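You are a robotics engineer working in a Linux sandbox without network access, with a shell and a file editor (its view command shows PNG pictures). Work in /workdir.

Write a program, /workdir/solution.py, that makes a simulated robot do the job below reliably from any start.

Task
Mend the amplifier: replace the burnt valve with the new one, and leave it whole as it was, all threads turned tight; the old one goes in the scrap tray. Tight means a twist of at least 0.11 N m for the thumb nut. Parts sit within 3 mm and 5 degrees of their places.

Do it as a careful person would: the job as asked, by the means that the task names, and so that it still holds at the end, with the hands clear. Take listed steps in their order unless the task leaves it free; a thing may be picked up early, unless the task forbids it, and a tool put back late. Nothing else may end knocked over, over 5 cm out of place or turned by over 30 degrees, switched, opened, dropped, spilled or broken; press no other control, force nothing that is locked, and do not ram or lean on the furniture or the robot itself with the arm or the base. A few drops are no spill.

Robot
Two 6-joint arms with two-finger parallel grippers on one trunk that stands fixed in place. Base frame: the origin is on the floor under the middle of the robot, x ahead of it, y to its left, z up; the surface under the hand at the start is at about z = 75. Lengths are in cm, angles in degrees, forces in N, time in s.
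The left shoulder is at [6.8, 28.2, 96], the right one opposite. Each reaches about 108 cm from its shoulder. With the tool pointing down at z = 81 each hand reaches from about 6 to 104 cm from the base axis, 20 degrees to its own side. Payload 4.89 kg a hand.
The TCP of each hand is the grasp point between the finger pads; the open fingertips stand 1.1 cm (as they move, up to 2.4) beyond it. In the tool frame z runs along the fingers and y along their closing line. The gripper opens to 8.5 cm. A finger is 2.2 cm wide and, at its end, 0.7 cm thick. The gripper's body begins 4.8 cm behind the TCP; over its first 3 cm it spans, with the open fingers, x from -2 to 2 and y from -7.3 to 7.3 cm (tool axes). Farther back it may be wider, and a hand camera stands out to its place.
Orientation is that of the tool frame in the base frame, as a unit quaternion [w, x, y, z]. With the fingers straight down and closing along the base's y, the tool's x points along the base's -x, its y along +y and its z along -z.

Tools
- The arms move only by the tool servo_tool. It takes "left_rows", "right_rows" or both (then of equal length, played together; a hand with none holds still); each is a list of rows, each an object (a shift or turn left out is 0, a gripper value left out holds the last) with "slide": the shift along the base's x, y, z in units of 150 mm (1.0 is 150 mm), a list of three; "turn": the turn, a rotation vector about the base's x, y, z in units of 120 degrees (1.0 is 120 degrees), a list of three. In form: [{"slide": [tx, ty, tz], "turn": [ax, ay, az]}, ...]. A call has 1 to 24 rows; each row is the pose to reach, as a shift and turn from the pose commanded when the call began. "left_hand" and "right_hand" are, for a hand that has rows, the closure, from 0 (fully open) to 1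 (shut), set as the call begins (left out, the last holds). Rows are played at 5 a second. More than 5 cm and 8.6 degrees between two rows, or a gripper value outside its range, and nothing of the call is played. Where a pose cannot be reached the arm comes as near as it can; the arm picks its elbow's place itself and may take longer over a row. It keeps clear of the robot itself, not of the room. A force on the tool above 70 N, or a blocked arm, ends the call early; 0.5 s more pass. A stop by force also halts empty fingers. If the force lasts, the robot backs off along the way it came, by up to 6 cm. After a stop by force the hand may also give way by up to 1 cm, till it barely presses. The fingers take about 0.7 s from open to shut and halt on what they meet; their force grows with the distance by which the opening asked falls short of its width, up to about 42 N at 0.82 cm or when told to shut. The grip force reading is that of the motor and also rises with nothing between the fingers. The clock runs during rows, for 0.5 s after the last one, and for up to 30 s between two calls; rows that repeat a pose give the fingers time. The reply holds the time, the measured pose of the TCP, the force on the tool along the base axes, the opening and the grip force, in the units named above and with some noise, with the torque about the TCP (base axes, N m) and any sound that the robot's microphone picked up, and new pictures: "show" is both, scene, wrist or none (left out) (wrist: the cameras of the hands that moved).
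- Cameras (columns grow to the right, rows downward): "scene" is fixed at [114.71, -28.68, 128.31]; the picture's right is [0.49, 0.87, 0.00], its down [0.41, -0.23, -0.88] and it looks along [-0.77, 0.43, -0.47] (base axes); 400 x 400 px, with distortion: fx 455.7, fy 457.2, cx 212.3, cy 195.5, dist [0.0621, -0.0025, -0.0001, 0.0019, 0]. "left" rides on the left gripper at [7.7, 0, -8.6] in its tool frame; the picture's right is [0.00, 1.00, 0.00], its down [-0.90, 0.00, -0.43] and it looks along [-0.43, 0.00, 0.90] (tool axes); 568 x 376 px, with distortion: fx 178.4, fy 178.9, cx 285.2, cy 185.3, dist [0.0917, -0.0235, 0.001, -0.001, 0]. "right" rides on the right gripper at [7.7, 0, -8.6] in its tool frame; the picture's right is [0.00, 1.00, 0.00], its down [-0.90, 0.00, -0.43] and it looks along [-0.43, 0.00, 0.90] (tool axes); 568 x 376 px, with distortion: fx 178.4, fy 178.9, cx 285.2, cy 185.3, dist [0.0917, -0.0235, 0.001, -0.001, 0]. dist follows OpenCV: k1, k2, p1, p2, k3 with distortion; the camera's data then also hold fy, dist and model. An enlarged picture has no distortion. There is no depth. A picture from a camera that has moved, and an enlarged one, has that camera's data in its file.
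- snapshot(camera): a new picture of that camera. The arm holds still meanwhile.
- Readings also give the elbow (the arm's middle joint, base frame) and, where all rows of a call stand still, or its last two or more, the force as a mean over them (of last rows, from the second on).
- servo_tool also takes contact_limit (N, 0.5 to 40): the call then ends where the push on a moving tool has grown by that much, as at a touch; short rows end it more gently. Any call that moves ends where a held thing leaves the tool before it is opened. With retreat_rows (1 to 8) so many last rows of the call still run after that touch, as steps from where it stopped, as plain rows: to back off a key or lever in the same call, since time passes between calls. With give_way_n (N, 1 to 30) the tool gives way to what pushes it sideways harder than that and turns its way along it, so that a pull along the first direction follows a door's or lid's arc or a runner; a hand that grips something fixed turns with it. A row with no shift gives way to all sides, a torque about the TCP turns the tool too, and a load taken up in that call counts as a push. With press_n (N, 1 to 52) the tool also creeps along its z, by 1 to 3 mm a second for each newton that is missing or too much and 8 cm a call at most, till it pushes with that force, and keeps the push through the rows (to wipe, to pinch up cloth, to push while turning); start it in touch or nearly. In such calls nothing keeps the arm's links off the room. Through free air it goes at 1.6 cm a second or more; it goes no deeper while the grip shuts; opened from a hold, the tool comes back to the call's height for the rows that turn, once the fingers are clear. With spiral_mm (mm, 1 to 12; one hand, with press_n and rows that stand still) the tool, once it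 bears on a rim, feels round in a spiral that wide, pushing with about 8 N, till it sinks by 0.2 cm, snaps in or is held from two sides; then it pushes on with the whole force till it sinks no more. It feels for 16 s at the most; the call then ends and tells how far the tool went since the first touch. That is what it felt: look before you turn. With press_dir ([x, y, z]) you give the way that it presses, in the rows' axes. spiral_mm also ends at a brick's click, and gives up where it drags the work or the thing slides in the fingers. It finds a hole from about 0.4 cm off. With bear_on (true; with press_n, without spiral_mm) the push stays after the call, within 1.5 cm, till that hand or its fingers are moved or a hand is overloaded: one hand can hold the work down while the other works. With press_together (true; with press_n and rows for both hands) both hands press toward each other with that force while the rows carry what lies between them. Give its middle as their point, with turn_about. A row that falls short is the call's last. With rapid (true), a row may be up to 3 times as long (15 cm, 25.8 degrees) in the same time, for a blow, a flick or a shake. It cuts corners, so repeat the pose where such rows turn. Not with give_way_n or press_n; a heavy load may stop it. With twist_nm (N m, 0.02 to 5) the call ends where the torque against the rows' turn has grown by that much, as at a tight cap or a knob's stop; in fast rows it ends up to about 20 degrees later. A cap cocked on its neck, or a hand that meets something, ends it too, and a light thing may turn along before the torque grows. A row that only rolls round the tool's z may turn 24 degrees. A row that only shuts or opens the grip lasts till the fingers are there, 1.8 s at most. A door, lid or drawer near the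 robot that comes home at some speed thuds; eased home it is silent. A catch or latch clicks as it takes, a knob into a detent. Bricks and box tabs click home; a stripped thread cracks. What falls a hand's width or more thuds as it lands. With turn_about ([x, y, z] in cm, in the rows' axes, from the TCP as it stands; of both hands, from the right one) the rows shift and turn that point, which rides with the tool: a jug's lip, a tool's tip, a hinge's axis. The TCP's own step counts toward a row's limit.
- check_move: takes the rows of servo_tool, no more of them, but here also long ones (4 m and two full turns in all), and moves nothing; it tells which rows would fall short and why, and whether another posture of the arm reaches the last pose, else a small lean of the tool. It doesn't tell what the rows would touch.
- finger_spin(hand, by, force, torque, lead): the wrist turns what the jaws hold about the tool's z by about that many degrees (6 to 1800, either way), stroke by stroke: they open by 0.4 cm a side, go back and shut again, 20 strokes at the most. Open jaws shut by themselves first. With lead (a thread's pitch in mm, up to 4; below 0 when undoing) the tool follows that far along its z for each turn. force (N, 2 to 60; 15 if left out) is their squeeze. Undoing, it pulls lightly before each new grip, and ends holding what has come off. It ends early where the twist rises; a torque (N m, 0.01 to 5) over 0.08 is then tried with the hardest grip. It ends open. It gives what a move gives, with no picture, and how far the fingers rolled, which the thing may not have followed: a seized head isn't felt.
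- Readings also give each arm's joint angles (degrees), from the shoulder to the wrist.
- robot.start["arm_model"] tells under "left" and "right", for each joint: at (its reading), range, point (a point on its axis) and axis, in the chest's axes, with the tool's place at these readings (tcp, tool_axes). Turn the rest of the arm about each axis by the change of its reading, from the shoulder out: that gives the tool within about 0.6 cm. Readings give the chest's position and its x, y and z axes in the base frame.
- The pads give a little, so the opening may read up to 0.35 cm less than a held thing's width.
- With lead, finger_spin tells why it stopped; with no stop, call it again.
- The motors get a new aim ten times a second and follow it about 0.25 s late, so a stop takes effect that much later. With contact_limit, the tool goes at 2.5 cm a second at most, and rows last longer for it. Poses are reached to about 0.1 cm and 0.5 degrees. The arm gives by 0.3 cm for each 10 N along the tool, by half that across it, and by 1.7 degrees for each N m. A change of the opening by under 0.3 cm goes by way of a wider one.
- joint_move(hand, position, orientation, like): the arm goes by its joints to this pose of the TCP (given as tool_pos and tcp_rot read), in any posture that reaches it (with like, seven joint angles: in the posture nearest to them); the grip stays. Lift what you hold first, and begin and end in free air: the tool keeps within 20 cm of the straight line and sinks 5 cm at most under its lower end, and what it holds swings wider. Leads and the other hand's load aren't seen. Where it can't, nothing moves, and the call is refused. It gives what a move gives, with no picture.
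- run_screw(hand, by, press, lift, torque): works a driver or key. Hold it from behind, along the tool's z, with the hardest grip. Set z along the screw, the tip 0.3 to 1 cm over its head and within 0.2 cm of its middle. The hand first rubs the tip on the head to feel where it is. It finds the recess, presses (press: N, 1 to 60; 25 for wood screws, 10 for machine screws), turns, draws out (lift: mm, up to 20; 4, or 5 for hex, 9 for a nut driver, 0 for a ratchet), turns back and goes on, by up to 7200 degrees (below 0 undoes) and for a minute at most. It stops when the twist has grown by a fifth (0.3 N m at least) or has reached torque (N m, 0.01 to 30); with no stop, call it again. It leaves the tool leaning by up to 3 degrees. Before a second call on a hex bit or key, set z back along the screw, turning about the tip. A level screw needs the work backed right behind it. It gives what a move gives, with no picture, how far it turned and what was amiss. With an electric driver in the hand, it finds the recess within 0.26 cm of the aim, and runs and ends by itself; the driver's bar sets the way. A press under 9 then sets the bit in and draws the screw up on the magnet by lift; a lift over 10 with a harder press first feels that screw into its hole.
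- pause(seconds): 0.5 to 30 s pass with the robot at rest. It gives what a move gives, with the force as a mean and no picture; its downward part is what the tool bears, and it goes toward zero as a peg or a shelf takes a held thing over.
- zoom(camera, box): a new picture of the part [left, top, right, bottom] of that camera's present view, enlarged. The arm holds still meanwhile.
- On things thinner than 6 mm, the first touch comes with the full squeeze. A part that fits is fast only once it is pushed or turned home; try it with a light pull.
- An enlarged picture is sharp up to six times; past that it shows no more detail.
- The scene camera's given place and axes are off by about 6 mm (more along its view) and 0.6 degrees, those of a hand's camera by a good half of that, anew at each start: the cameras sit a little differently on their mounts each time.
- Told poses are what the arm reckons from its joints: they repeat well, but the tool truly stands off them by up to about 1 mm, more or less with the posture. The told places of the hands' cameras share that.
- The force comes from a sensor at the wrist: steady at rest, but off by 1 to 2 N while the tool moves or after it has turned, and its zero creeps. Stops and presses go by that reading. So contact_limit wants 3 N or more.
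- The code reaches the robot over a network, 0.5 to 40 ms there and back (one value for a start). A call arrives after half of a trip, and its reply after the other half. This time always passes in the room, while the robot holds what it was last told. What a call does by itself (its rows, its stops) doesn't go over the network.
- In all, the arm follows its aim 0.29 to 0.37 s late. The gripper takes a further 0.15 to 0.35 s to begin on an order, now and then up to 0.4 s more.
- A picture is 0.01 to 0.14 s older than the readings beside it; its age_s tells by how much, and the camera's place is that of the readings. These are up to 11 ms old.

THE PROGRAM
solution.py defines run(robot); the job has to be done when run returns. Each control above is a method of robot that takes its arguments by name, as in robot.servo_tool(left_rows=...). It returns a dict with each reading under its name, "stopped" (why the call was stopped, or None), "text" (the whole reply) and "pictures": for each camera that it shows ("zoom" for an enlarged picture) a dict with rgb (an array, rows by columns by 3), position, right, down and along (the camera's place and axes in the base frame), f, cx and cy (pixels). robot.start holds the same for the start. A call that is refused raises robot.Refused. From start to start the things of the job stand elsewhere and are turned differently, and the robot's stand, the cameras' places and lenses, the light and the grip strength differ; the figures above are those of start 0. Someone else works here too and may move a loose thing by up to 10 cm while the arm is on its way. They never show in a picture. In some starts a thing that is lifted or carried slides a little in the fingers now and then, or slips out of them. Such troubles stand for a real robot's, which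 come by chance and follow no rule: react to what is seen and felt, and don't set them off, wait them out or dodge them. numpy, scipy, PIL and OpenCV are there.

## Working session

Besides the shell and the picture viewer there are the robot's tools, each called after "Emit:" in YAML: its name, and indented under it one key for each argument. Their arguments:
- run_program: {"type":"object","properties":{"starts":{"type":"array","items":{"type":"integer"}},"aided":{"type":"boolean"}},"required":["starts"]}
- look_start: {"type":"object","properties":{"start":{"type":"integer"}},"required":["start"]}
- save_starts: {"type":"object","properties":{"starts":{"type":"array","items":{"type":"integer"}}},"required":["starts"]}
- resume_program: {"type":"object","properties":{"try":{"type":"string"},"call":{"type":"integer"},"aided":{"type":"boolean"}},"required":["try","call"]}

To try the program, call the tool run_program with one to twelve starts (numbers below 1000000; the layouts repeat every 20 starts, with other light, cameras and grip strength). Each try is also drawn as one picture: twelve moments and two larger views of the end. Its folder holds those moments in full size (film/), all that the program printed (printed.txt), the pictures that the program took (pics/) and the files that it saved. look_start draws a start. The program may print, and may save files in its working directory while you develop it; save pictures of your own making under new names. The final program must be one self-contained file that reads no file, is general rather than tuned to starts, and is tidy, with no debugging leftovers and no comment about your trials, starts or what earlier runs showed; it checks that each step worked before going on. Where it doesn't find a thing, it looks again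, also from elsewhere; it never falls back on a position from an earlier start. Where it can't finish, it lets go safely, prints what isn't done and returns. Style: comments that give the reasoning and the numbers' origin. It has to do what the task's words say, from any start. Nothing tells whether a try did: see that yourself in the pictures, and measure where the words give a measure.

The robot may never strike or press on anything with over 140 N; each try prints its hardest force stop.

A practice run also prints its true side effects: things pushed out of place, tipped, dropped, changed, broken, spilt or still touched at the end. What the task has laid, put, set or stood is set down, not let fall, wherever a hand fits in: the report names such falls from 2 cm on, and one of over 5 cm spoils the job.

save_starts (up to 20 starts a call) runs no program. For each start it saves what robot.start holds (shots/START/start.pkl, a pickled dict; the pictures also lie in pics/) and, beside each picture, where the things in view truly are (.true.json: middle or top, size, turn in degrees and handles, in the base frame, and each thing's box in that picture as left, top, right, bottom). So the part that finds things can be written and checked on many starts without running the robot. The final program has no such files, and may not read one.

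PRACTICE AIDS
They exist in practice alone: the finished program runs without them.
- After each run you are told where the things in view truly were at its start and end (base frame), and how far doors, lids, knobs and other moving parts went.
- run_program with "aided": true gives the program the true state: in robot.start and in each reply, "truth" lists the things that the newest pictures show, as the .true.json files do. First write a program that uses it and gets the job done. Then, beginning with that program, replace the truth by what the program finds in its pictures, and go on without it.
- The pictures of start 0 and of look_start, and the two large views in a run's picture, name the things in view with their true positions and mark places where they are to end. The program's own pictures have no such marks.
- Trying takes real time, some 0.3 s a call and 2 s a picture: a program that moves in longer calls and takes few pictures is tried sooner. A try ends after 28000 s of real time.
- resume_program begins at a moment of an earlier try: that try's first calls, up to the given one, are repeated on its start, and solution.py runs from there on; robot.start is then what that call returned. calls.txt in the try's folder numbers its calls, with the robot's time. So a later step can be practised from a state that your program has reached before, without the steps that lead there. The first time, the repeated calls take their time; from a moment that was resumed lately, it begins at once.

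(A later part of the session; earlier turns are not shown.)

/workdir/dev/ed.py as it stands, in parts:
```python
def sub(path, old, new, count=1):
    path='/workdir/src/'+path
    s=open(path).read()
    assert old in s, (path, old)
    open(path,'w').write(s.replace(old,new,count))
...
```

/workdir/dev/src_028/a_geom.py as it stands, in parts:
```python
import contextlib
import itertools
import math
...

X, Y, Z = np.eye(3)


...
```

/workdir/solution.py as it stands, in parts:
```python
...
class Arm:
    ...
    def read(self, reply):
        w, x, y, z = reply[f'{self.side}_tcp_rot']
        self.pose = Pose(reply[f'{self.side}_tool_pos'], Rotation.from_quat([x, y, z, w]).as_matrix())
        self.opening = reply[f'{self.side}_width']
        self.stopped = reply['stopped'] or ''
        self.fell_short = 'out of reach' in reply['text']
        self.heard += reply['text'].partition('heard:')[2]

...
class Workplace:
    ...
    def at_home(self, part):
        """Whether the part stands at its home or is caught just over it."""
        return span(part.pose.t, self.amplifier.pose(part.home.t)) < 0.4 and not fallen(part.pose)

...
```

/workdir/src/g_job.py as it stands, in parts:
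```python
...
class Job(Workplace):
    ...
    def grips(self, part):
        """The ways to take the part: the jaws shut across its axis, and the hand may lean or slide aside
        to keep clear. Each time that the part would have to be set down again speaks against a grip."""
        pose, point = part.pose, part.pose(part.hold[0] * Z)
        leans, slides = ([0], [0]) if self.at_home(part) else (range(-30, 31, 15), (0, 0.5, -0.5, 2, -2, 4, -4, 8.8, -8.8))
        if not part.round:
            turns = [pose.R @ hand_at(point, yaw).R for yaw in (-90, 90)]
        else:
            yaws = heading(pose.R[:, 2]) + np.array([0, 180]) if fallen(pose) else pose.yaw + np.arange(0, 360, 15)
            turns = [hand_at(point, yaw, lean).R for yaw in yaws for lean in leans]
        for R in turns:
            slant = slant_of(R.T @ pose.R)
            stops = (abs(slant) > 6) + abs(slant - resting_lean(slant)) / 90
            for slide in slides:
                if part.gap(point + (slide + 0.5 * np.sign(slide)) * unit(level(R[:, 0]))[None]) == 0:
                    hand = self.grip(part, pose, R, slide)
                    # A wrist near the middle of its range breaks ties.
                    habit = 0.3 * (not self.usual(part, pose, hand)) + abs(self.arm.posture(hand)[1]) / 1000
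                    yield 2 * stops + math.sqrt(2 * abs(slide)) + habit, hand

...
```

```bash
cd /workdir; cat > /tmp/e2.py <<'EOF'
from ed import *
sub('a_geom.py', "import contextlib\n", '''"""Mends the amplifier: thumb nuts, guard and screening can come off, the burnt valve is laid in the scrap
tray, the new one is plugged in, and everything goes back on.

One arm does it all and sees with its hand camera. Each thing is found by laying the edges of a model of it
on those of enlarged pictures. It is looked at again just before it is gripped, since it may have been moved,
and again in the fingers, since it may have slid. Every move near a thing ends at a light touch. A step that
goes wrong raises a Setback and is begun anew from what is then seen.

Lengths are in cm, angles in degrees and forces in N, in the base frame unless said otherwise.
"""
import contextlib
''')
sub('a_geom.py', "X, Y, Z = np.eye(3)\n", "\n# ---------------------------------------------------------------- geometry\n\nX, Y, Z = np.eye(3)\n")
sub('g_job.py', """        leans, slides = ([0], [0]) if self.at_home(part) else (range(-30, 31, 15), (0, 0.5, -0.5, 2, -2, 4, -4, 8.8, -8.8))
""", """        leans, slides = range(-30, 31, 15), (0, 0.5, -0.5, 2, -2, 4, -4, 8.8, -8.8)
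        if self.at_home(part):
            leans = slides = [0]
""")
EOF
PYTHONPATH=dev:$PYTHONPATH python /tmp/e2.py
python - <<'EOF'
import glob
fs=sorted(glob.glob('/workdir/src/*.py'))
for i,f in enumerate(fs):
    s=open(f).read().strip('\n')+'\n'
    if i: s='\n\n'+s
    open(f,'w').write(s)
EOF
./mk.sh final; grep -n -B3 -A3 "^# -----" solution.py | head -80; ./mk.sh dev/x4.py; cp -r src dev/src_029
```

```text
1483 solution.py
20-from scipy.spatial.transform import Rotation
21-
22-
23:# ---------------------------------------------------------------- geometry
24-
25-X, Y, Z = np.eye(3)
26-
--
102-    return 10 < pose.tilt < 170
103-
104-
105:# ---------------------------------------------------------------- shapes
106-
107-class Shape:
108-    """Points on the edges of a faceted body: place, direction, the normals of the two faces
--
173-    return np.vstack([rim(*half, z0, -Z, gap, at), rim(*half, z1, Z, gap, at), *uprights])
174-
175-
176:# ---------------------------------------------------------------- the things of the job
177-# Sizes were measured by fitting these shapes to enlarged pictures. Each thing's origin is the
178-# middle of its foot. The amplifier's lies on the bench under the socket, x to the back.
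179-
--
272-        return Pose(self.depth(R) * Z - self.height / 2 * R[:, 2], R)
273-
274-
275:# ---------------------------------------------------------------- seeing
276-
277-def camera_pose(picture):
278-    axes = np.column_stack([picture['right'], picture['down'], picture['along']])
--
523-    return points[np.cumprod(taken.reshape(5, -1), axis=0).ravel() > 0]
524-
525-
526:# ---------------------------------------------------------------- an arm
527-
528-class Setback(Exception):
529-    """Something went wrong that another try may put right."""
--
711-    return share * share * (3 - 2 * share)
712-
713-
714:# ---------------------------------------------------------------- getting about and finding things
715-
716-AREA = np.array([18, 50])    # half depth and half width of what the survey's pictures cover
717-
--
1016-        return pose.t - guess.t
1017-
1018-
1019:# ---------------------------------------------------------------- handling
1020-
1021-ROOM = 1.4      # the jaws open this much wider than a part
1022-SQUEEZE = 0.8   # and shut this much narrower, which gives about their full force
1625 solution.py
```

Emit:
run_program:
  starts: [40,41,42,43,44,45,46,47,48,49,50,51]
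  aided: true

```text
start 40: the program ran to its end; ended at 1472 s after 436 calls; force stops 0; side effects: none; picture: runs/029_start40/film.png
truly, at the start (base frame, cm): valve guard middle [61.0, 13.0, 87.2], turned -90.0 degrees; new valve middle [58.7, 28.5, 77.8], turned -166.0 degrees; power valve middle [61.0, 17.4, 83.1], turned -90.0 degrees; power valve middle [61.0, 8.6, 83.1], turned -90.0 degrees; screening can middle [61.0, 13.0, 82.7], turned -90.0 degrees; thumb nut middle [61.0, 21.5, 88.7], turned -90.0 degrees; thumb nut middle [61.0, 4.5, 88.7], turned -90.0 degrees; burnt valve middle [61.0, 13.0, 82.2], turned -90.0 degrees; scrap top [65.0, -7.0, 75.4], turned -90.0 degrees; valve holder middle [65.0, 30.0, 76.2], turned -90.0 degrees; drive middle [81.8, 44.0, 80.8], turned -90.0 degrees; marker middle [75.8, 34.9, 75.7], turned -86.0 degrees; charger switch middle [80.7, 28.6, 78.0], turned to -12.0 degrees (shut -12.0, open 12.0); drive middle [86.0, 44.0, 80.8], turned -90.0 degrees; first spring contact middle [83.5, 28.0, 77.6], slid to -0.0 (shut 0.0, open 0.4); amplifier middle [64.0, 13.0, 81.9], turned -90.0 degrees
truly, at the end (base frame, cm): valve guard middle [61.0, 13.0, 87.2], turned -90.0 degrees; new valve middle [60.9, 12.9, 82.2], turned -165.0 degrees; power valve middle [61.0, 17.4, 83.1], turned -90.0 degrees; power valve middle [61.0, 8.6, 83.1], turned -90.0 degrees; screening can middle [61.0, 13.0, 82.7], turned -91.0 degrees; thumb nut middle [60.9, 21.5, 88.7], turned -102.0 degrees; thumb nut middle [61.0, 4.5, 88.7], turned -76.0 degrees; burnt valve middle [64.9, -6.9, 76.5], turned -45.0 degrees; scrap top [65.0, -7.0, 75.4], turned -90.0 degrees; valve holder middle [65.0, 30.0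, 76.2], turned -90.0 degrees
truly, parts that move: charger switch turns from -12 (shut) to 12 (open) degrees: -12 at the start, -12 to -12 on the way, -12 at the end; first spring contact slides from 0 (shut) to 4 (open) mm: -0 at the start, -0 to -0 on the way, -0 at the end; second spring contact slides from 0 (shut) to 4 (open) mm: -0 at the start, -0 to -0 on the way, -0 at the end; copy button slides from 0 (shut) to 2 (open) mm: -0 at the start, -0 to -0 on the way, -0 at the end; dock switch turns from -12 (shut) to 12 (open) degrees: -12 at the start, -12 to -12 on the way, -12 at the end
The amplifier is mended.

start 41: the program ran to its end; ended at 1542 s after 495 calls; force stops 0; side effects: none; picture: runs/029_start41/film.png
truly, at the start (base frame, cm): valve guard middle [66.0, 8.0, 87.2], turned -90.0 degrees; new valve middle [64.0, 32.0, 77.8], turned -64.0 degrees; power valve middle [66.0, 12.4, 83.1], turned -90.0 degrees; power valve middle [66.0, 3.6, 83.1], turned -90.0 degrees; screening can middle [66.0, 8.0, 82.7], turned -90.0 degrees; thumb nut middle [66.0, 16.5, 88.7], turned -90.0 degrees; thumb nut middle [66.0, -0.5, 88.7], turned -90.0 degrees; burnt valve middle [66.0, 8.0, 82.2], turned -90.0 degrees; scrap top [70.0, -12.0, 75.4], turned -90.0 degrees; valve holder middle [70.0, 25.0, 76.2], turned -90.0 degrees; scrap tray middle [70.0, -12.0, 76.4], turned -90.0 degrees; amplifier middle [69.0, 8.0, 81.9], turned -90.0 degrees; marker middle [80.8, 29.8, 75.7], turned -86.0 degrees; charger switch middle [85.7, 23.6, 78.0], turned to -12.0 degrees (shut -12.0, open 12.0); drive middle [86.8, 39.0, 80.8], turned -90.0 degrees
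truly, at the end (base frame, cm): valve guard middle [66.0, 8.0, 87.2], turned -90.0 degrees; new valve middle [66.0, 8.1, 82.2], turned -59.0 degrees; power valve middle [66.0, 12.4, 83.1], turned -90.0 degrees; power valve middle [66.0, 3.6, 83.1], turned -90.0 degrees; screening can middle [66.0, 8.0, 82.7], turned -90.0 degrees; thumb nut middle [66.0, 16.5, 88.7], turned -67.0 degrees; thumb nut middle [66.0, -0.5, 88.7], turned -78.0 degrees; burnt valve middle [69.7, -11.9, 76.5], turned -46.0 degrees; scrap top [70.0, -12.0, 75.4], turned -90.0 degrees
truly, parts that move: charger switch turns from -12 (shut) to 12 (open) degrees: -12 at the start, -12 to -12 on the way, -12 at the end; second spring contact slides from 0 (shut) to 4 (open) mm: -0 at the start, -0 to -0 on the way, -0 at the end; first spring contact slides from 0 (shut) to 4 (open) mm: -0 at the start, -0 to -0 on the way, -0 at the end; copy button slides from 0 (shut) to 2 (open) mm: -0 at the start, -0 to -0 on the way, -0 at the end; dock switch turns from -12 (shut) to 12 (open) degrees: -12 at the start, -12 to -12 on the way, -12 at the end
the left nut is not where it was; trying again
The amplifier is mended.

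start 42: the program ran to its end; ended at 1464 s after 428 calls; force stops 0; side effects: none; picture: runs/029_start42/film.png
truly, at the start (base frame, cm): valve guard middle [76.0, 8.0, 87.2], turned -90.0 degrees; new valve middle [69.0, 26.0, 77.8], turned -72.0 degrees; power valve middle [76.0, 12.4, 83.1], turned -90.0 degrees; power valve middle [76.0, 3.6, 83.1], turned -90.0 degrees; screening can middle [76.0, 8.0, 82.7], turned -90.0 degrees; thumb nut middle [76.0, 16.5, 88.7], turned -90.0 degrees; thumb nut middle [76.0, -0.5, 88.7], turned -90.0 degrees; burnt valve middle [76.0, 8.0, 82.2], turned -90.0 degrees; scrap top [80.0, -12.0, 75.4], turned -90.0 degrees
truly, at the end (base frame, cm): valve guard middle [76.0, 8.0, 87.2], turned -90.0 degrees; new valve middle [76.0, 8.0, 82.1], turned -74.0 degrees; power valve middle [76.0, 12.4, 83.1], turned -90.0 degrees; power valve middle [76.0, 3.6, 83.1], turned -90.0 degrees; screening can middle [76.0, 8.0, 82.7], turned -90.0 degrees; thumb nut middle [76.0, 16.5, 88.7], turned -70.0 degrees; thumb nut middle [76.0, -0.5, 88.7], turned 46.0 degrees; burnt valve middle [79.7, -12.1, 76.5], turned -46.0 degrees; scrap top [80.0, -12.0, 75.4], turned -90.0 degrees
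truly, parts that move: charger switch turns from -12 (shut) to 12 (open) degrees: -12 at the start, -12 to -12 on the way, -12 at the end; second spring contact slides from 0 (shut) to 4 (open) mm: -0 at the start, -0 to -0 on the way, -0 at the end; first spring contact slides from 0 (shut) to 4 (open) mm: -0 at the start, -0 to -0 on the way, -0 at the end; dock switch turns from -12 (shut) to 12 (open) degrees: -12 at the start, -12 to -12 on the way, -12 at the end
The amplifier is mended.

start 43: the program ran to its end; ended at 1458 s after 438 calls; force stops 0; side effects: none; picture: runs/029_start43/film.png
truly, at the start (base frame, cm): valve guard middle [71.0, 18.0, 87.2], turned -90.0 degrees; new valve middle [65.7, 35.2, 77.8], turned -170.0 degrees; power valve middle [71.0, 22.4, 83.1], turned -90.0 degrees; power valve middle [71.0, 13.6, 83.1], turned -90.0 degrees; screening can middle [71.0, 18.0, 82.7], turned -90.0 degrees; thumb nut middle [71.0, 26.5, 88.7], turned -90.0 degrees; thumb nut middle [71.0, 9.5, 88.7], turned -90.0 degrees; burnt valve middle [71.0, 18.0, 82.2], turned -90.0 degrees; scrap top [75.0, -2.0, 75.4], turned -90.0 degrees; valve holder middle [75.0, 35.0, 76.2], turned -90.0 degrees; scrap tray middle [75.0, -2.0, 76.4], turned -90.0 degrees; amplifier middle [74.0, 18.0, 81.9], turned -90.0 degrees; marker middle [85.8, 39.8, 75.7], turned -86.0 degrees
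truly, at the end (base frame, cm): valve guard middle [71.0, 18.0, 87.2], turned -90.0 degrees; new valve middle [71.0, 17.9, 82.2], turned -164.0 degrees; power valve middle [71.0, 22.4, 83.1], turned -90.0 degrees; power valve middle [71.0, 13.6, 83.1], turned -90.0 degrees; screening can middle [71.0, 18.0, 82.7], turned -90.0 degrees; thumb nut middle [71.0, 26.5, 88.7], turned -59.0 degrees; thumb nut middle [71.0, 9.5, 88.7], turned 52.0 degrees; burnt valve middle [74.9, -2.3, 76.5], turned 135.0 degrees; scrap top [75.0, -2.0, 75.4], turned -90.0 degrees
truly, parts that move: charger switch turns from -12 (shut) to 12 (open) degrees: -12 at the start, -12 to -12 on the way, -12 at the end; second spring contact slides from 0 (shut) to 4 (open) mm: -0 at the start, -0 to -0 on the way, -0 at the end; first spring contact slides from 0 (shut) to 4 (open) mm: -0 at the start, -0 to -0 on the way, -0 at the end; copy button slides from 0 (shut) to 2 (open) mm: -0 at the start, -0 to -0 on the way, -0 at the end
The amplifier is mended.

start 44: the program ran to its end; ended at 1529 s after 460 calls; force stops 0; side effects: none; picture: runs/029_start44/film.png
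truly, at the start (base frame, cm): valve guard middle [61.0, 13.0, 87.2], turned -90.0 degrees; new valve middle [61.5, 40.4, 77.8], turned -11.0 degrees; power valve middle [61.0, 17.4, 83.1], turned -90.0 degrees; power valve middle [61.0, 8.6, 83.1], turned -90.0 degrees; screening can middle [61.0, 13.0, 82.7], turned -90.0 degrees; thumb nut middle [61.0, 21.5, 88.7], turned -90.0 degrees; thumb nut middle [61.0, 4.5, 88.7], turned -90.0 degrees; burnt valve middle [61.0, 13.0, 82.2], turned -90.0 degrees; scrap top [61.0, -4.2, 75.4], turned 164.0 degrees; scrap tray middle [61.0, -4.2, 76.4], turned 164.0 degrees; valve holder middle [65.0, 30.0, 76.2], turned -90.0 degrees; guitar pick middle [76.9, -6.9, 75.1], turned -90.0 degrees; amplifier middle [64.0, 13.0, 81.9], turned -90.0 degrees; tin lid middle [80.0, 1.0, 77.8], turned -90.0 degrees; guitar pick middle [81.3, -11.5, 75.1], turned -40.0 degrees; marker middle [75.8, 34.8, 75.7], turned -86.0 degrees
truly, at the end (base frame, cm): valve guard middle [61.0, 12.9, 87.2], turned -90.0 degrees; new valve middle [60.9, 12.9, 82.2], turned -15.0 degrees; power valve middle [61.0, 17.4, 83.1], turned -90.0 degrees; power valve middle [61.0, 8.6, 83.1], turned -90.0 degrees; screening can middle [61.0, 13.0, 82.7], turned -76.0 degrees; thumb nut middle [61.0, 21.5, 88.7], turned -69.0 degrees; thumb nut middle [61.0, 4.5, 88.7], turned -12.0 degrees; burnt valve middle [60.7, -4.5, 76.5], turned 135.0 degrees; scrap top [61.0, -4.2, 75.4], turned 164.0 degrees; valve holder middle [65.0, 30.0, 76.2], turned -90.0 degrees
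truly, parts that move: charger switch turns from -12 (shut) to 12 (open) degrees: -12 at the start, -12 to -12 on the way, -12 at the end; second spring contact slides from 0 (shut) to 4 (open) mm: -0 at the start, -0 to -0 on the way, -0 at the end; first spring contact slides from 0 (shut) to 4 (open) mm: -0 at the start, -0 to -0 on the way, -0 at the end; copy button slides from 0 (shut) to 2 (open) mm: -0 at the start, -0 to -0 on the way, -0 at the end; dock switch turns from -12 (shut) to 12 (open) degrees: -12 at the start, -12 to -12 on the way, -12 at the end
The amplifier is mended.

start 45: the program ran to its end; ended at 1497 s after 495 calls; force stops 0; side effects: none; picture: runs/029_start45/film.png
truly, at the start (base frame, cm): valve guard middle [66.0, 13.0, 87.2], turned -90.0 degrees; new valve middle [59.6, 0.6, 77.8], turned 40.0 degrees; power valve middle [66.0, 17.4, 83.1], turned -90.0 degrees; power valve middle [66.0, 8.6, 83.1], turned -90.0 degrees; screening can middle [66.0, 13.0, 82.7], turned -90.0 degrees; thumb nut middle [66.0, 21.5, 88.7], turned -90.0 degrees; thumb nut middle [66.0, 4.5, 88.7], turned -90.0 degrees; burnt valve middle [66.0, 13.0, 82.2], turned -90.0 degrees; scrap top [70.0, -7.0, 75.4], turned -90.0 degrees; scrap tray middle [70.0, -7.0, 76.4], turned -90.0 degrees; amplifier middle [69.0, 13.0, 81.9], turned -90.0 degrees
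truly, at the end (base frame, cm): valve guard middle [66.0, 13.1, 87.2], turned -90.0 degrees; new valve middle [65.9, 13.1, 82.2], turned 44.0 degrees; power valve middle [66.0, 17.4, 83.1], turned -90.0 degrees; power valve middle [66.0, 8.6, 83.1], turned -90.0 degrees; screening can middle [66.0, 13.0, 82.7], turned -97.0 degrees; thumb nut middle [66.0, 21.5, 88.7], turned -66.0 degrees; thumb nut middle [66.0, 4.5, 88.7], turned -71.0 degrees; burnt valve middle [70.5, -7.7, 76.4], turned 136.0 degrees; scrap top [70.0, -7.0, 75.4], turned -90.0 degrees
truly, parts that move: charger switch turns from -12 (shut) to 12 (open) degrees: -12 at the start, -12 to -12 on the way, -12 at the end; second spring contact slides from 0 (shut) to 4 (open) mm: -0 at the start, -0 to -0 on the way, -0 at the end; first spring contact slides from 0 (shut) to 4 (open) mm: -0 at the start, -0 to -0 on the way, -0 at the end; copy button slides from 0 (shut) to 2 (open) mm: -0 at the start, -0 to -0 on the way, -0 at the end; dock switch turns from -12 (shut) to 12 (open) degrees: -12 at the start, -12 to -12 on the way, -12 at the end
The amplifier is mended.

start 46: the program ran to its end; ended at 1522 s after 449 calls; force stops 0; side effects: none; picture: runs/029_start46/film.png
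truly, at the start (base frame, cm): valve guard middle [76.0, 18.0, 87.2], turned -90.0 degrees; new valve middle [84.8, 34.7, 77.8], turned -50.0 degrees; power valve middle [76.0, 22.4, 83.1], turned -90.0 degrees; power valve middle [76.0, 13.6, 83.1], turned -90.0 degrees; screening can middle [76.0, 18.0, 82.7], turned -90.0 degrees; thumb nut middle [76.0, 26.5, 88.7], turned -90.0 degrees; thumb nut middle [76.0, 9.5, 88.7], turned -90.0 degrees; burnt valve middle [76.0, 18.0, 82.2], turned -90.0 degrees; scrap top [74.9, -0.4, 75.4], turned 135.0 degrees; scrap tray middle [74.9, -0.4, 76.4], turned 135.0 degrees
truly, at the end (base frame, cm): valve guard middle [76.0, 18.0, 87.2], turned -90.0 degrees; new valve middle [75.9, 18.0, 82.2], turned -137.0 degrees; power valve middle [76.0, 22.4, 83.1], turned -90.0 degrees; power valve middle [76.0, 13.6, 83.1], turned -90.0 degrees; screening can middle [76.0, 18.0, 82.7], turned -90.0 degrees; thumb nut middle [76.0, 26.5, 88.7], turned -59.0 degrees; thumb nut middle [76.0, 9.5, 88.7], turned -87.0 degrees; burnt valve middle [74.7, -0.6, 76.5], turned -46.0 degrees; scrap top [74.9, -0.4, 75.4], turned 135.0 degrees
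truly, parts that move: charger switch turns from -12 (shut) to 12 (open) degrees: -12 at the start, -12 to -12 on the way, -12 at the end; second spring contact slides from 0 (shut) to 4 (open) mm: -0 at the start, -0 to -0 on the way, -0 at the end; first spring contact slides from 0 (shut) to 4 (open) mm: -0 at the start, -0 to -0 on the way, -0 at the end; copy button slides from 0 (shut) to 2 (open) mm: -0 at the start, -0 to -0 on the way, -0 at the end
The amplifier is mended.

start 47: the program ran to its end; ended at 1435 s after 466 calls; force stops 0; side effects: none; picture: runs/029_start47/film.png
truly, at the start (base frame, cm): valve guard middle [66.0, -2.0, 87.2], turned -90.0 degrees; new valve middle [58.4, -7.2, 77.8], turned -124.0 degrees; power valve middle [66.0, 2.4, 83.1], turned -90.0 degrees; power valve middle [66.0, -6.4, 83.1], turned -90.0 degrees; screening can middle [66.0, -2.0, 82.7], turned -90.0 degrees; thumb nut middle [66.0, 6.5, 88.7], turned -90.0 degrees; thumb nut middle [66.0, -10.5, 88.7], turned -90.0 degrees; burnt valve middle [66.0, -2.0, 82.2], turned -90.0 degrees; scrap top [70.0, -22.0, 75.4], turned -90.0 degrees; valve holder middle [70.0, 15.0, 76.2], turned -90.0 degrees; amplifier middle [69.0, -2.0, 81.9], turned -90.0 degrees; scrap tray middle [70.0, -22.0, 76.4], turned -90.0 degrees
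truly, at the end (base frame, cm): valve guard middle [66.0, -1.9, 87.2], turned -91.0 degrees; new valve middle [66.0, -2.0, 82.2], turned 174.0 degrees; power valve middle [66.0, 2.4, 83.1], turned -90.0 degrees; power valve middle [66.0, -6.4, 83.1], turned -90.0 degrees; screening can middle [66.0, -2.0, 82.7], turned -90.0 degrees; thumb nut middle [66.0, 6.5, 88.7], turned -57.0 degrees; thumb nut middle [66.0, -10.5, 88.7], turned -70.0 degrees; burnt valve middle [69.8, -22.4, 76.5], turned 120.0 degrees; scrap top [70.0, -22.0, 75.4], turned -90.0 degrees
truly, parts that move: charger switch turns from -12 (shut) to 12 (open) degrees: -12 at the start, -12 to -12 on the way, -12 at the end; second spring contact slides from 0 (shut) to 4 (open) mm: -0 at the start, -0 to -0 on the way, -0 at the end; first spring contact slides from 0 (shut) to 4 (open) mm: -0 at the start, -0 to -0 on the way, -0 at the end; dock switch turns from -12 (shut) to 12 (open) degrees: -12 at the start, -12 to -12 on the way, -12 at the end
The amplifier is mended.

start 48: the program ran to its end; ended at 1465 s after 442 calls; force stops 0; side effects: none; picture: runs/029_start48/film.png
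truly, at the start (base frame, cm): valve guard middle [61.0, 3.0, 87.2], turned -90.0 degrees; new valve middle [58.4, 19.2, 77.8], turned -108.0 degrees; power valve middle [61.0, 7.4, 83.1], turned -90.0 degrees; power valve middle [61.0, -1.4, 83.1], turned -90.0 degrees; screening can middle [61.0, 3.0, 82.7], turned -90.0 degrees; thumb nut middle [61.0, 11.5, 88.7], turned -90.0 degrees; thumb nut middle [61.0, -5.5, 88.7], turned -90.0 degrees; burnt valve middle [61.0, 3.0, 82.2], turned -90.0 degrees; scrap top [65.0, -17.0, 75.4], turned -90.0 degrees; scrap tray middle [65.0, -17.0, 76.4], turned -90.0 degrees; amplifier middle [64.0, 3.0, 81.9], turned -90.0 degrees; guitar pick middle [76.9, -16.9, 75.1], turned -90.0 degrees; valve holder middle [65.0, 20.0, 76.2], turned -90.0 degrees; tin lid middle [80.0, -9.0, 77.8], turned -90.0 degrees; pick tin middle [80.0, -9.0, 76.5], turned -90.0 degrees; guitar pick middle [81.3, -21.5, 75.1], turned -40.0 degrees
truly, at the end (base frame, cm): valve guard middle [61.0, 3.0, 87.2], turned -90.0 degrees; new valve middle [61.0, 3.0, 82.2], turned -105.0 degrees; power valve middle [61.0, 7.4, 83.1], turned -90.0 degrees; power valve middle [61.0, -1.4, 83.1], turned -90.0 degrees; screening can middle [61.0, 3.0, 82.7], turned -90.0 degrees; thumb nut middle [61.0, 11.5, 88.7], turned -37.0 degrees; thumb nut middle [61.0, -5.5, 88.7], turned -67.0 degrees; burnt valve middle [64.9, -17.0, 76.5], turned -45.0 degrees; scrap top [65.0, -17.0, 75.4], turned -90.0 degrees; valve holder middle [65.0, 20.0, 76.2], turned -90.0 degrees
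truly, parts that move: charger switch turns from -12 (shut) to 12 (open) degrees: -12 at the start, -12 to -12 on the way, -12 at the end; second spring contact slides from 0 (shut) to 4 (open) mm: -0 at the start, -0 to -0 on the way, -0 at the end; first spring contact slides from 0 (shut) to 4 (open) mm: -0 at the start, -0 to -0 on the way, -0 at the end; copy button slides from 0 (shut) to 2 (open) mm: -0 at the start, -0 to -0 on the way, -0 at the end; dock switch turns from -12 (shut) to 12 (open) degrees: -12 at the start, -12 to -12 on the way, -12 at the end
The amplifier is mended.

start 49: the program ran to its end; ended at 1500 s after 441 calls; force stops 0; side effects: none; picture: runs/029_start49/film.png
truly, at the start (base frame, cm): valve guard middle [66.0, -2.0, 87.2], turned -90.0 degrees; new valve middle [58.1, 8.3, 77.8], turned 4.0 degrees; power valve middle [66.0, 2.4, 83.1], turned -90.0 degrees; power valve middle [66.0, -6.4, 83.1], turned -90.0 degrees; screening can middle [66.0, -2.0, 82.7], turned -90.0 degrees; thumb nut middle [66.0, 6.5, 88.7], turned -90.0 degrees; thumb nut middle [66.0, -10.5, 88.7], turned -90.0 degrees; burnt valve middle [66.0, -2.0, 82.2], turned -90.0 degrees; scrap top [65.9, -19.4, 75.4], turned -22.0 degrees; scrap tray middle [65.9, -19.4, 76.4], turned -22.0 degrees; valve holder middle [70.0, 15.0, 76.2], turned -90.0 degrees; guitar pick middle [81.9, -21.9, 75.1], turned -90.0 degrees; drive middle [86.8, 29.0, 80.8], turned -90.0 degrees; tin lid middle [85.0, -14.0, 77.8], turned -90.0 degrees; amplifier middle [69.0, -2.0, 81.9], turned -90.0 degrees; guitar pick middle [86.3, -26.5, 75.1], turned -40.0 degrees
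truly, at the end (base frame, cm): valve guard middle [66.0, -2.0, 87.2], turned -90.0 degrees; new valve middle [66.0, -2.0, 82.2], turned 13.0 degrees; power valve middle [66.0, 2.4, 83.1], turned -90.0 degrees; power valve middle [66.0, -6.4, 83.1], turned -90.0 degrees; screening can middle [66.0, -2.0, 82.7], turned -90.0 degrees; thumb nut middle [66.0, 6.5, 88.7], turned -56.0 degrees; thumb nut middle [66.0, -10.5, 88.7], turned -115.0 degrees; burnt valve middle [65.3, -19.3, 76.5], turned -46.0 degrees; scrap top [65.9, -19.4, 75.4], turned -22.0 degrees
truly, parts that move: copy button slides from 0 (shut) to 2 (open) mm: -0 at the start, -0 to -0 on the way, -0 at the end; charger switch turns from -12 (shut) to 12 (open) degrees: -12 at the start, -12 to -12 on the way, -12 at the end; second spring contact slides from 0 (shut) to 4 (open) mm: -0 at the start, -0 to -0 on the way, -0 at the end; first spring contact slides from 0 (shut) to 4 (open) mm: -0 at the start, -0 to -0 on the way, -0 at the end; dock switch turns from -12 (shut) to 12 (open) degrees: -12 at the start, -12 to -12 on the way, -12 at the end
The amplifier is mended.

start 50: the program ran to its end; ended at 1494 s after 461 calls; force stops 0; side effects: none; picture: runs/029_start50/film.png
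truly, at the start (base frame, cm): valve guard middle [71.0, 13.0, 87.2], turned -90.0 degrees; new valve middle [72.2, 36.6, 77.8], turned -133.0 degrees; power valve middle [71.0, 17.4, 83.1], turned -90.0 degrees; power valve middle [71.0, 8.6, 83.1], turned -90.0 degrees; screening can middle [71.0, 13.0, 82.7], turned -90.0 degrees; thumb nut middle [71.0, 21.5, 88.7], turned -90.0 degrees; thumb nut middle [71.0, 4.5, 88.7], turned -90.0 degrees; burnt valve middle [71.0, 13.0, 82.2], turned -90.0 degrees; scrap top [69.2, -4.3, 75.4], turned -17.0 degrees; scrap tray middle [69.2, -4.3, 76.4], turned -17.0 degrees; valve holder middle [75.0, 30.0, 76.2], turned -90.0 degrees
truly, at the end (base frame, cm): valve guard middle [71.0, 13.0, 87.2], turned -90.0 degrees; new valve middle [70.9, 13.0, 82.2], turned -135.0 degrees; power valve middle [71.0, 17.4, 83.1], turned -90.0 degrees; power valve middle [70.9, 8.6, 83.1], turned -90.0 degrees; screening can middle [71.0, 13.0, 82.7], turned -90.0 degrees; thumb nut middle [71.0, 21.5, 88.7], turned -38.0 degrees; thumb nut middle [70.9, 4.5, 88.7], turned -60.0 degrees; burnt valve middle [68.5, -3.9, 76.4], turned -47.0 degrees; scrap top [69.2, -4.3, 75.4], turned -17.0 degrees
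truly, parts that move: charger switch turns from -12 (shut) to 12 (open) degrees: -12 at the start, -12 to -12 on the way, -12 at the end; second spring contact slides from 0 (shut) to 4 (open) mm: -0 at the start, -0 to -0 on the way, -0 at the end; first spring contact slides from 0 (shut) to 4 (open) mm: -0 at the start, -0 to -0 on the way, -0 at the end; copy button slides from 0 (shut) to 2 (open) mm: -0 at the start, -0 to -0 on the way, -0 at the end; dock switch turns from -12 (shut) to 12 (open) degrees: -12 at the start, -12 to -12 on the way, -12 at the end
The amplifier is mended.

start 51: the program ran to its end; ended at 1677 s after 563 calls; force stops 0; side effects: none; picture: runs/029_start51/film.png
truly, at the start (base frame, cm): valve guard middle [76.0, 13.0, 87.2], turned -90.0 degrees; new valve middle [66.9, 21.4, 77.8], turned 157.0 degrees; power valve middle [76.0, 17.4, 83.1], turned -90.0 degrees; power valve middle [76.0, 8.6, 83.1], turned -90.0 degrees; screening can middle [76.0, 13.0, 82.7], turned -90.0 degrees; thumb nut middle [76.0, 21.5, 88.7], turned -90.0 degrees; thumb nut middle [76.0, 4.5, 88.7], turned -90.0 degrees; burnt valve middle [76.0, 13.0, 82.2], turned -90.0 degrees; scrap top [75.2, -5.0, 75.4], turned -19.0 degrees; valve holder middle [80.0, 30.0, 76.2], turned -90.0 degrees; marker middle [90.8, 34.9, 75.7], turned -86.0 degrees
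truly, at the end (base frame, cm): valve guard middle [76.0, 12.9, 87.2], turned -90.0 degrees; new valve middle [75.9, 13.0, 82.2], turned 162.0 degrees; power valve middle [76.0, 17.4, 83.1], turned -90.0 degrees; power valve middle [76.0, 8.6, 83.1], turned -90.0 degrees; screening can middle [76.0, 13.0, 82.7], turned -90.0 degrees; thumb nut middle [76.0, 21.5, 88.7], turned -44.0 degrees; thumb nut middle [76.0, 4.5, 88.7], turned -87.0 degrees; burnt valve middle [74.6, -4.7, 76.5], turned -46.0 degrees; scrap top [75.2, -5.0, 75.4], turned -19.0 degrees
truly, parts that move: charger switch turns from -12 (shut) to 12 (open) degrees: -12 at the start, -12 to -12 on the way, -12 at the end; second spring contact slides from 0 (shut) to 4 (open) mm: -0 at the start, -0 to -0 on the way, -0 at the end; first spring contact slides from 0 (shut) to 4 (open) mm: -0 at the start, -0 to -0 on the way, -0 at the end; copy button slides from 0 (shut) to 2 (open) mm: -0 at the start, -0 to -0 on the way, -0 at the end; dock switch turns from -12 (shut) to 12 (open) degrees: -12 at the start, -12 to -12 on the way, -12 at the end
the left nut is not where it was; trying again
the hand met something on its way down; trying again
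the hand met something on its way down; trying again
The amplifier is mended.
```

```bash
cd /workdir; for s in 41 51; do echo == $s; L=$(grep -n "RAISED" runs/029_start$s/events.txt | head -1 | cut -d: -f1); tail -n +$((L-8)) runs/029_start$s/events.txt | grep -v "scan" | sed 's/  */ /g' | cut -c1-190 | head -75; done
```

```text
== 41
 326 996.5 sight [ 0. 8.5 13.5] [65.98 16.45 90.60 y-44.9 t180.0] [2. 0. 0.]
 328 1001.7 fit [65.93 16.51 75.00 y0.1 t0.0] 0.90
 328 1001.7 = [-0.06 0.06 0. ]
 328 1001.7 take left nut
 328 1001.7 best left nut 
 328 1001.7 = [71.49 36.97 77.61 y-19.0 t180.0]
 331 1011.4 glance left nut
 332 1011.4 fit [70.65 36.28 75.01 y-4.0 t0.2] 0.07
 332 1011.4 glance RAISED the left nut is not where it was
 332 1011.4 take RAISED the left nut is not where it was
 332 1011.4 seat RAISED the left nut is not where it was
 332 1011.4 screw_on RAISED the left nut is not where it was
 332 1011.4 withdraw 
 334 1014.8 screw_on left nut
 334 1014.8 seat left nut 0.85 
 334 1014.8 line_up left nut
 334 1014.8 best left nut 
 334 1014.8 = [65.93 16.51 90.60 y-44.9 t180.0]
 334 1014.8 sight [ 0. 8.5 13.5] [65.93 16.51 90.60 y-44.9 t180.0] [2. 0. 0.]
 336 1017.7 fit [65.89 16.52 75.00 y0.1 t0.0] 0.88
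 336 1017.7 = [-0.04 0.01 0. ]
 336 1017.7 take left nut
 336 1017.7 find left nut
 344 1028.3 survey 
 368 1063.2 inspect left nut [64.29 30.67 75.00 y0.0 t0.0]
 376 1073.9 fit [64.39 30.60 75.16 y3.5 t2.3] 0.69
 376 1073.9 fit [64.43 30.57 74.99 y6.4 t0.8] 0.84
 376 1073.9 fit [64.44 30.56 75.00 y6.4 t0.0] 0.83
 376 1073.9 = True [64.44 30.56 75.00 y6.4 t0.0] ERR left nut [ 0.04 -0.04 0.04] tilt 0.0/0
 376 1073.9 best left nut 
 376 1073.9 = [64.44 30.56 77.60 y-23.6 t180.0]
 380 1087.6 glance left nut
 381 1087.6 fit [64.40 30.57 75.00 y6.4 t0.0] 0.72
 381 1087.6 = [64.40 30.57 75.00 y6.4 t0.0] ERR left nut [-0. -0.03 0.04] tilt 0.0/0
 383 1090.6 glance left nut
 384 1090.6 fit [64.39 30.57 75.00 y6.4 t0.0] 0.77
 384 1090.6 = [64.39 30.57 75.00 y6.4 t0.0] ERR left nut [-0.01 -0.03 0.04] tilt 0.0/0
 387 1094.8 check_hold 
 388 1094.8 fit [0.02 -0.02 2.69 y-29.9 t179.7] 0.73
 388 1094.8 = held [0.02 -0.02 2.69 y-29.9 t179.7] slant -0.3 ERR left nut [-0.06 0.04 -0.04] tilt 0.1/0
 388 1094.8 best left nut 
 388 1094.8 = [65.88 16.52 90.70 y-29.8 t179.7]
 388 1094.8 carry [65.88 16.52 90.70 y-29.8 t179.7]
 392 1110.1 check_hold 
 393 1110.1 fit [0.02 -0.02 2.69 y-29.9 t179.7] 0.70
 393 1110.1 = held [0.02 -0.02 2.69 y-29.9 t179.7] slant -0.3 ERR left nut [-0.04 -0.01 -0.1 ] tilt 0.0/0
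 400 1119.7 ! servo_tool stopped in row 7 (left hand): the force on the tool changed by as much [] pos [65.85, 16.57, 91.52] F [0.1, 0.3, 0.2] T 0.0 w 2.15
 400 1119.7 start_thread 0.83
 403 1131.8 = False
 410 1141.1 ! servo_tool stopped in row 10 (left hand): the force on the tool changed by as muc [] pos [65.95, 16.52, 91.1] F [-1.2, -0.3, 0.6] T 0.0 w 2.15
 410 1141.1 start_thread 0.41
 412 1147.5 ! servo_tool stopped in row 4 (left hand): the force on the tool changed by as much [] pos [65.98, 16.46, 91.04] F [-0.4, 0.8, -0.9] T 0.01 w 2.15
 412 1147.5 = True
 413 1148.7 tighten left nut
 416 1221.4 ! finger_spin [] pos [65.96, 16.49, 90.63] F [0.1, 0.6, -0.1] T -0.01 w 3.27
 419 1290.6 ! finger_spin the twist at the wrist rose to the torque asked for [] pos [66.0, 16.45, 90.71] F [1.3, -1.1, -0.6] T -0.02 w 3.35
 422 1295.2 YAW before -45 -57.0
 423 1296.5 ! servo_tool stopped in row 4 (left hand): the torque grew by the amount asked; the [] pos [65.93, 16.51, 90.59] F [0.8, -0.3, 0.2] T -0.16 w 2.12
 424 1296.5 YAW before -10 -59.0
 426 1297.8 YAW after -67.0
 427 1299.1 = True
 427 1299.1 confirm left nut
 428 1300.5 inspect left nut [65.89 16.52 88.00 y0.1 t0.0]
 437 1312.2 fit [65.98 16.45 87.99 y-2.0 t2.4] 0.71
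 437 1312.2 fit [65.96 16.46 88.00 y8.5 t1.3] 0.75
 437 1312.2 fit [65.98 16.45 88.01 y8.5 t0.0] 0.74
 437 1312.2 = True [65.98 16.45 88.01 y8.5 t0.0] ERR left nut [-0.02 -0.05 0.05] tilt 0.0/0
 437 1312.2 STEP 10
 437 1312.2 screw_on right nut
 437 1312.2 seat right nut 0.85 
 437 1312.2 line_up right nut
 437 1312.2 best right nut 
 437 1312.2 = [65.91 -0.48 90.60 y-59.9 t180.0]
 437 1312.2 sight [ 0. -8.5 13.5] [65.91 -0.48 90.60 y-59.9 t180.0] [2. 0. 0.]
 439 1315.7 fit [65.98 -0.51 75.00 y0.1 t0.0] 0.89
== 51
 328 1004.1 sight [ 0. 8.5 13.5] [76.06 21.47 90.63 y-45.2 t180.0] [2. 0. 0.]
 330 1008.9 fit [76.00 21.50 75.03 y-0.2 t0.0] 0.71
 330 1008.9 = [-0.06 0.03 0. ]
 330 1008.9 take left nut
 330 1008.9 best left nut 
 330 1008.9 = [71.00 32.98 77.65 y-32.6 t180.0]
 333 1017.7 glance left nut
 334 1017.7 fit [69.79 32.55 75.05 y-2.6 t1.1] 0.07
 334 1017.7 glance RAISED the left nut is not where it was
 334 1017.7 take RAISED the left nut is not where it was
 334 1017.7 seat RAISED the left nut is not where it was
 334 1017.7 screw_on RAISED the left nut is not where it was
 334 1017.7 withdraw 
 336 1021.4 screw_on left nut
 336 1021.4 seat left nut 0.85 
 336 1021.4 line_up left nut
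 336 1021.4 best left nut 
 336 1021.4 = [76.00 21.50 90.63 y-45.2 t180.0]
 336 1021.4 sight [ 0. 8.5 13.5] [76.00 21.50 90.63 y-45.2 t180.0] [2. 0. 0.]
 338 1023.4 fit [75.97 21.51 75.03 y-0.2 t0.0] 0.79
 338 1023.4 = [-0.03 0.01 0. ]
 338 1023.4 take left nut
 338 1023.4 find left nut
 346 1033.2 survey 
 370 1066.7 inspect left nut [71.90 26.08 75.03 y0.0 t0.0]
 378 1077.9 fit [71.78 26.13 74.98 y-7.2 t1.3] 0.82
 378 1077.9 fit [71.80 26.13 74.98 y9.5 t1.1] 0.83
 378 1077.9 fit [71.81 26.12 74.96 y9.5 t0.0] 0.83
 378 1077.9 = True [71.81 26.12 74.96 y9.5 t0.0] ERR left nut [ 0.01 0.02 -0. ] tilt 0.0/0
 378 1077.9 best left nut 
 378 1077.9 = [71.81 26.12 77.56 y99.5 t180.0]
 381 1088.3 glance left nut
 382 1088.3 fit [71.81 26.07 74.96 y9.5 t0.0] 0.80
 382 1088.3 = [71.81 26.07 74.96 y9.5 t0.0] ERR left nut [ 0.01 -0.03 -0. ] tilt 0.0/0
 384 1090.9 ! servo_tool stopped in row 4 (left hand): the force on the tool changed by as much ['heard: pop'] pos [71.87, 26.04, 79.29] F [-0.3, 0.0, 0.5] T 0.0 w 3.56
 384 1090.9 take RAISED the hand met something on its way down
 384 1090.9 seat RAISED the hand met something on its way down
 384 1090.9 screw_on RAISED the hand met something on its way down
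 384 1090.9 withdraw 
 386 1094.3 screw_on left nut
 386 1094.3 seat left nut 0.85 
 386 1094.3 line_up left nut
 386 1094.3 best left nut 
 386 1094.3 = [75.97 21.51 90.63 y-45.2 t180.0]
 386 1094.3 sight [ 0. 8.5 13.5] [75.97 21.51 90.63 y-45.2 t180.0] [2. 0. 0.]
 389 1099.5 fit [76.00 21.49 75.03 y-0.2 t0.0] 0.75
 389 1099.5 = [ 0.02 -0.02 -0. ]
 389 1099.5 take left nut
 389 1099.5 best left nut 
 389 1099.5 = [71.81 26.07 77.56 y129.5 t180.0]
 393 1111.5 glance left nut
 394 1111.5 fit [71.85 26.06 74.96 y9.5 t0.0] 0.81
 394 1111.5 = [71.85 26.06 74.96 y9.5 t0.0] ERR left nut [ 0.05 -0.04 -0. ] tilt 0.0/0
 396 1113.9 ! servo_tool stopped in row 3 (left hand): the force on the tool changed by as much [] pos [71.91, 26.02, 79.64] F [0.2, 0.3, 0.6] T -0.01 w 3.56
 396 1113.9 take RAISED the hand met something on its way down
 396 1113.9 seat RAISED the hand met something on its way down
 396 1113.9 screw_on RAISED the hand met something on its way down
 396 1113.9 withdraw 
 398 1117.4 screw_on left nut
 398 1117.4 seat left nut 0.85 
 398 1117.4 line_up left nut
 398 1117.4 best left nut 
 398 1117.4 = [76.00 21.49 90.63 y-45.2 t180.0]
 398 1117.4 sight [ 0. 8.5 13.5] [76.00 21.49 90.63 y-45.2 t180.0] [2. 0. 0.]
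 401 1122.2 fit [75.97 21.50 75.03 y-0.2 t0.0] 0.74
 401 1122.2 = [-0.03 0.02 0. ]
 401 1122.2 take left nut
 401 1122.2 best left nut 
 401 1122.2 = [71.09 26.60 77.76 y-35.5 t150.0]
 404 1131.5 glance left nut
 405 1131.5 fit [71.77 26.18 74.96 y9.5 t0.0] 0.92
 405 1131.5 = [71.77 26.18 74.96 y9.5 t0.0] ERR left nut [-0.03 0.08 -0. ] tilt 0.0/0
 407 1134.4 glance left nut
 408 1134.4 fit [71.78 26.17 74.96 y9.5 t0.0] 0.93
 408 1134.4 = [71.78 26.17 74.96 y9.5 t0.0] ERR left nut [-0.02 0.07 -0. ] tilt 0.0/0
```

```bash
cd /workdir; for s in 40 41 42 43 44 45 46 47 48 49 50 51; do echo "== $s: $(grep -E "YAW|torque grew|twist" runs/029_start$s/events.txt | sed -E 's/.*YAW (before [-0-9]*|after) /y/; s/.*finger_spin.* T ([-0-9.]*) .*/S\1/; s/.*servo_tool.* T ([-0-9.]*) .*/T\1/' | tr '\n' ' ')"; done; cat dev/nat.py | head -40
```

```text
== 40: S0.09 y-102.0 T-0.2 y-102.0 y-102.0 S0.04 y-68.0 T-0.2 y-68.0 y-76.0 
== 41: S-0.02 y-57.0 T-0.16 y-59.0 y-67.0 S-0.02 y-69.0 T-0.2 y-70.0 y-78.0 
== 42: S0.05 y-70.0 T-0.21 y-70.0 y-70.0 S0.02 y52.0 T-0.18 y52.0 y46.0 
== 43: S0.01 y-55.0 T-0.17 y-55.0 y-59.0 S0.02 y57.0 T-0.17 y57.0 y52.0 
== 44: S-0.03 y-69.0 T-0.29 y-69.0 y-69.0 S0.01 y-4.0 T-0.12 y-4.0 y-12.0 
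== 45: S-0.04 y-61.0 T-0.16 y-61.0 y-66.0 S-0.04 y-66.0 T-0.13 y-66.0 y-71.0 
== 46: S0.08 y-47.0 T-0.15 y-52.0 y-59.0 S0.06 y-79.0 T-0.21 y-80.0 y-87.0 
== 47: S-0.03 y-57.0 T-0.09 y-57.0 y-57.0 S-0.02 y-69.0 T-0.07 y-70.0 y-70.0 
== 48: S-0.01 y-33.0 T-0.16 y-34.0 y-37.0 S0.0 y-66.0 T-0.11 y-67.0 y-67.0 
== 49: S0.02 y-56.0 T-0.11 y-56.0 y-56.0 S0.03 y-111.0 T-0.17 y-111.0 y-115.0 
== 50: S-0.02 y-36.0 T-0.11 y-37.0 y-38.0 S-0.05 y-54.0 T-0.19 y-54.0 y-59.0 
== 51: S-0.07 y-44.0 T-0.08 y-44.0 y-44.0 S-0.07 y-86.0 T-0.09 y-87.0 y-87.0 
# what became of the slips that were not staged
import glob,re,sys
for f in sorted(glob.glob('/workdir/runs/*/events.txt')):
    L=[re.sub(' +',' ',l).strip() for l in open(f)]
    lastdrop=-99; seen=-99
    for i,l in enumerate(L):
        if not l.split() or not l.split()[0].isdigit(): continue
        n=int(l.split()[0])
        if 'DROP' in l: lastdrop=n
        if ('left the tool' in l or 'slipped out' in l) and n-lastdrop>4 and n-seen>3:
            seen=n
            ctx=[x for x in L[max(0,i-12):i] if re.search(r' (park|seat|discard|carry|set_down|take) ',x)][-1:]
            fnd=next((x for x in L[i:i+60] if '= True' in x and 'ERR' in x),'')
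            print(f.split('/')[-2],l[:150],'|',ctx and ctx[0][:50],'|',fnd[:110])
```

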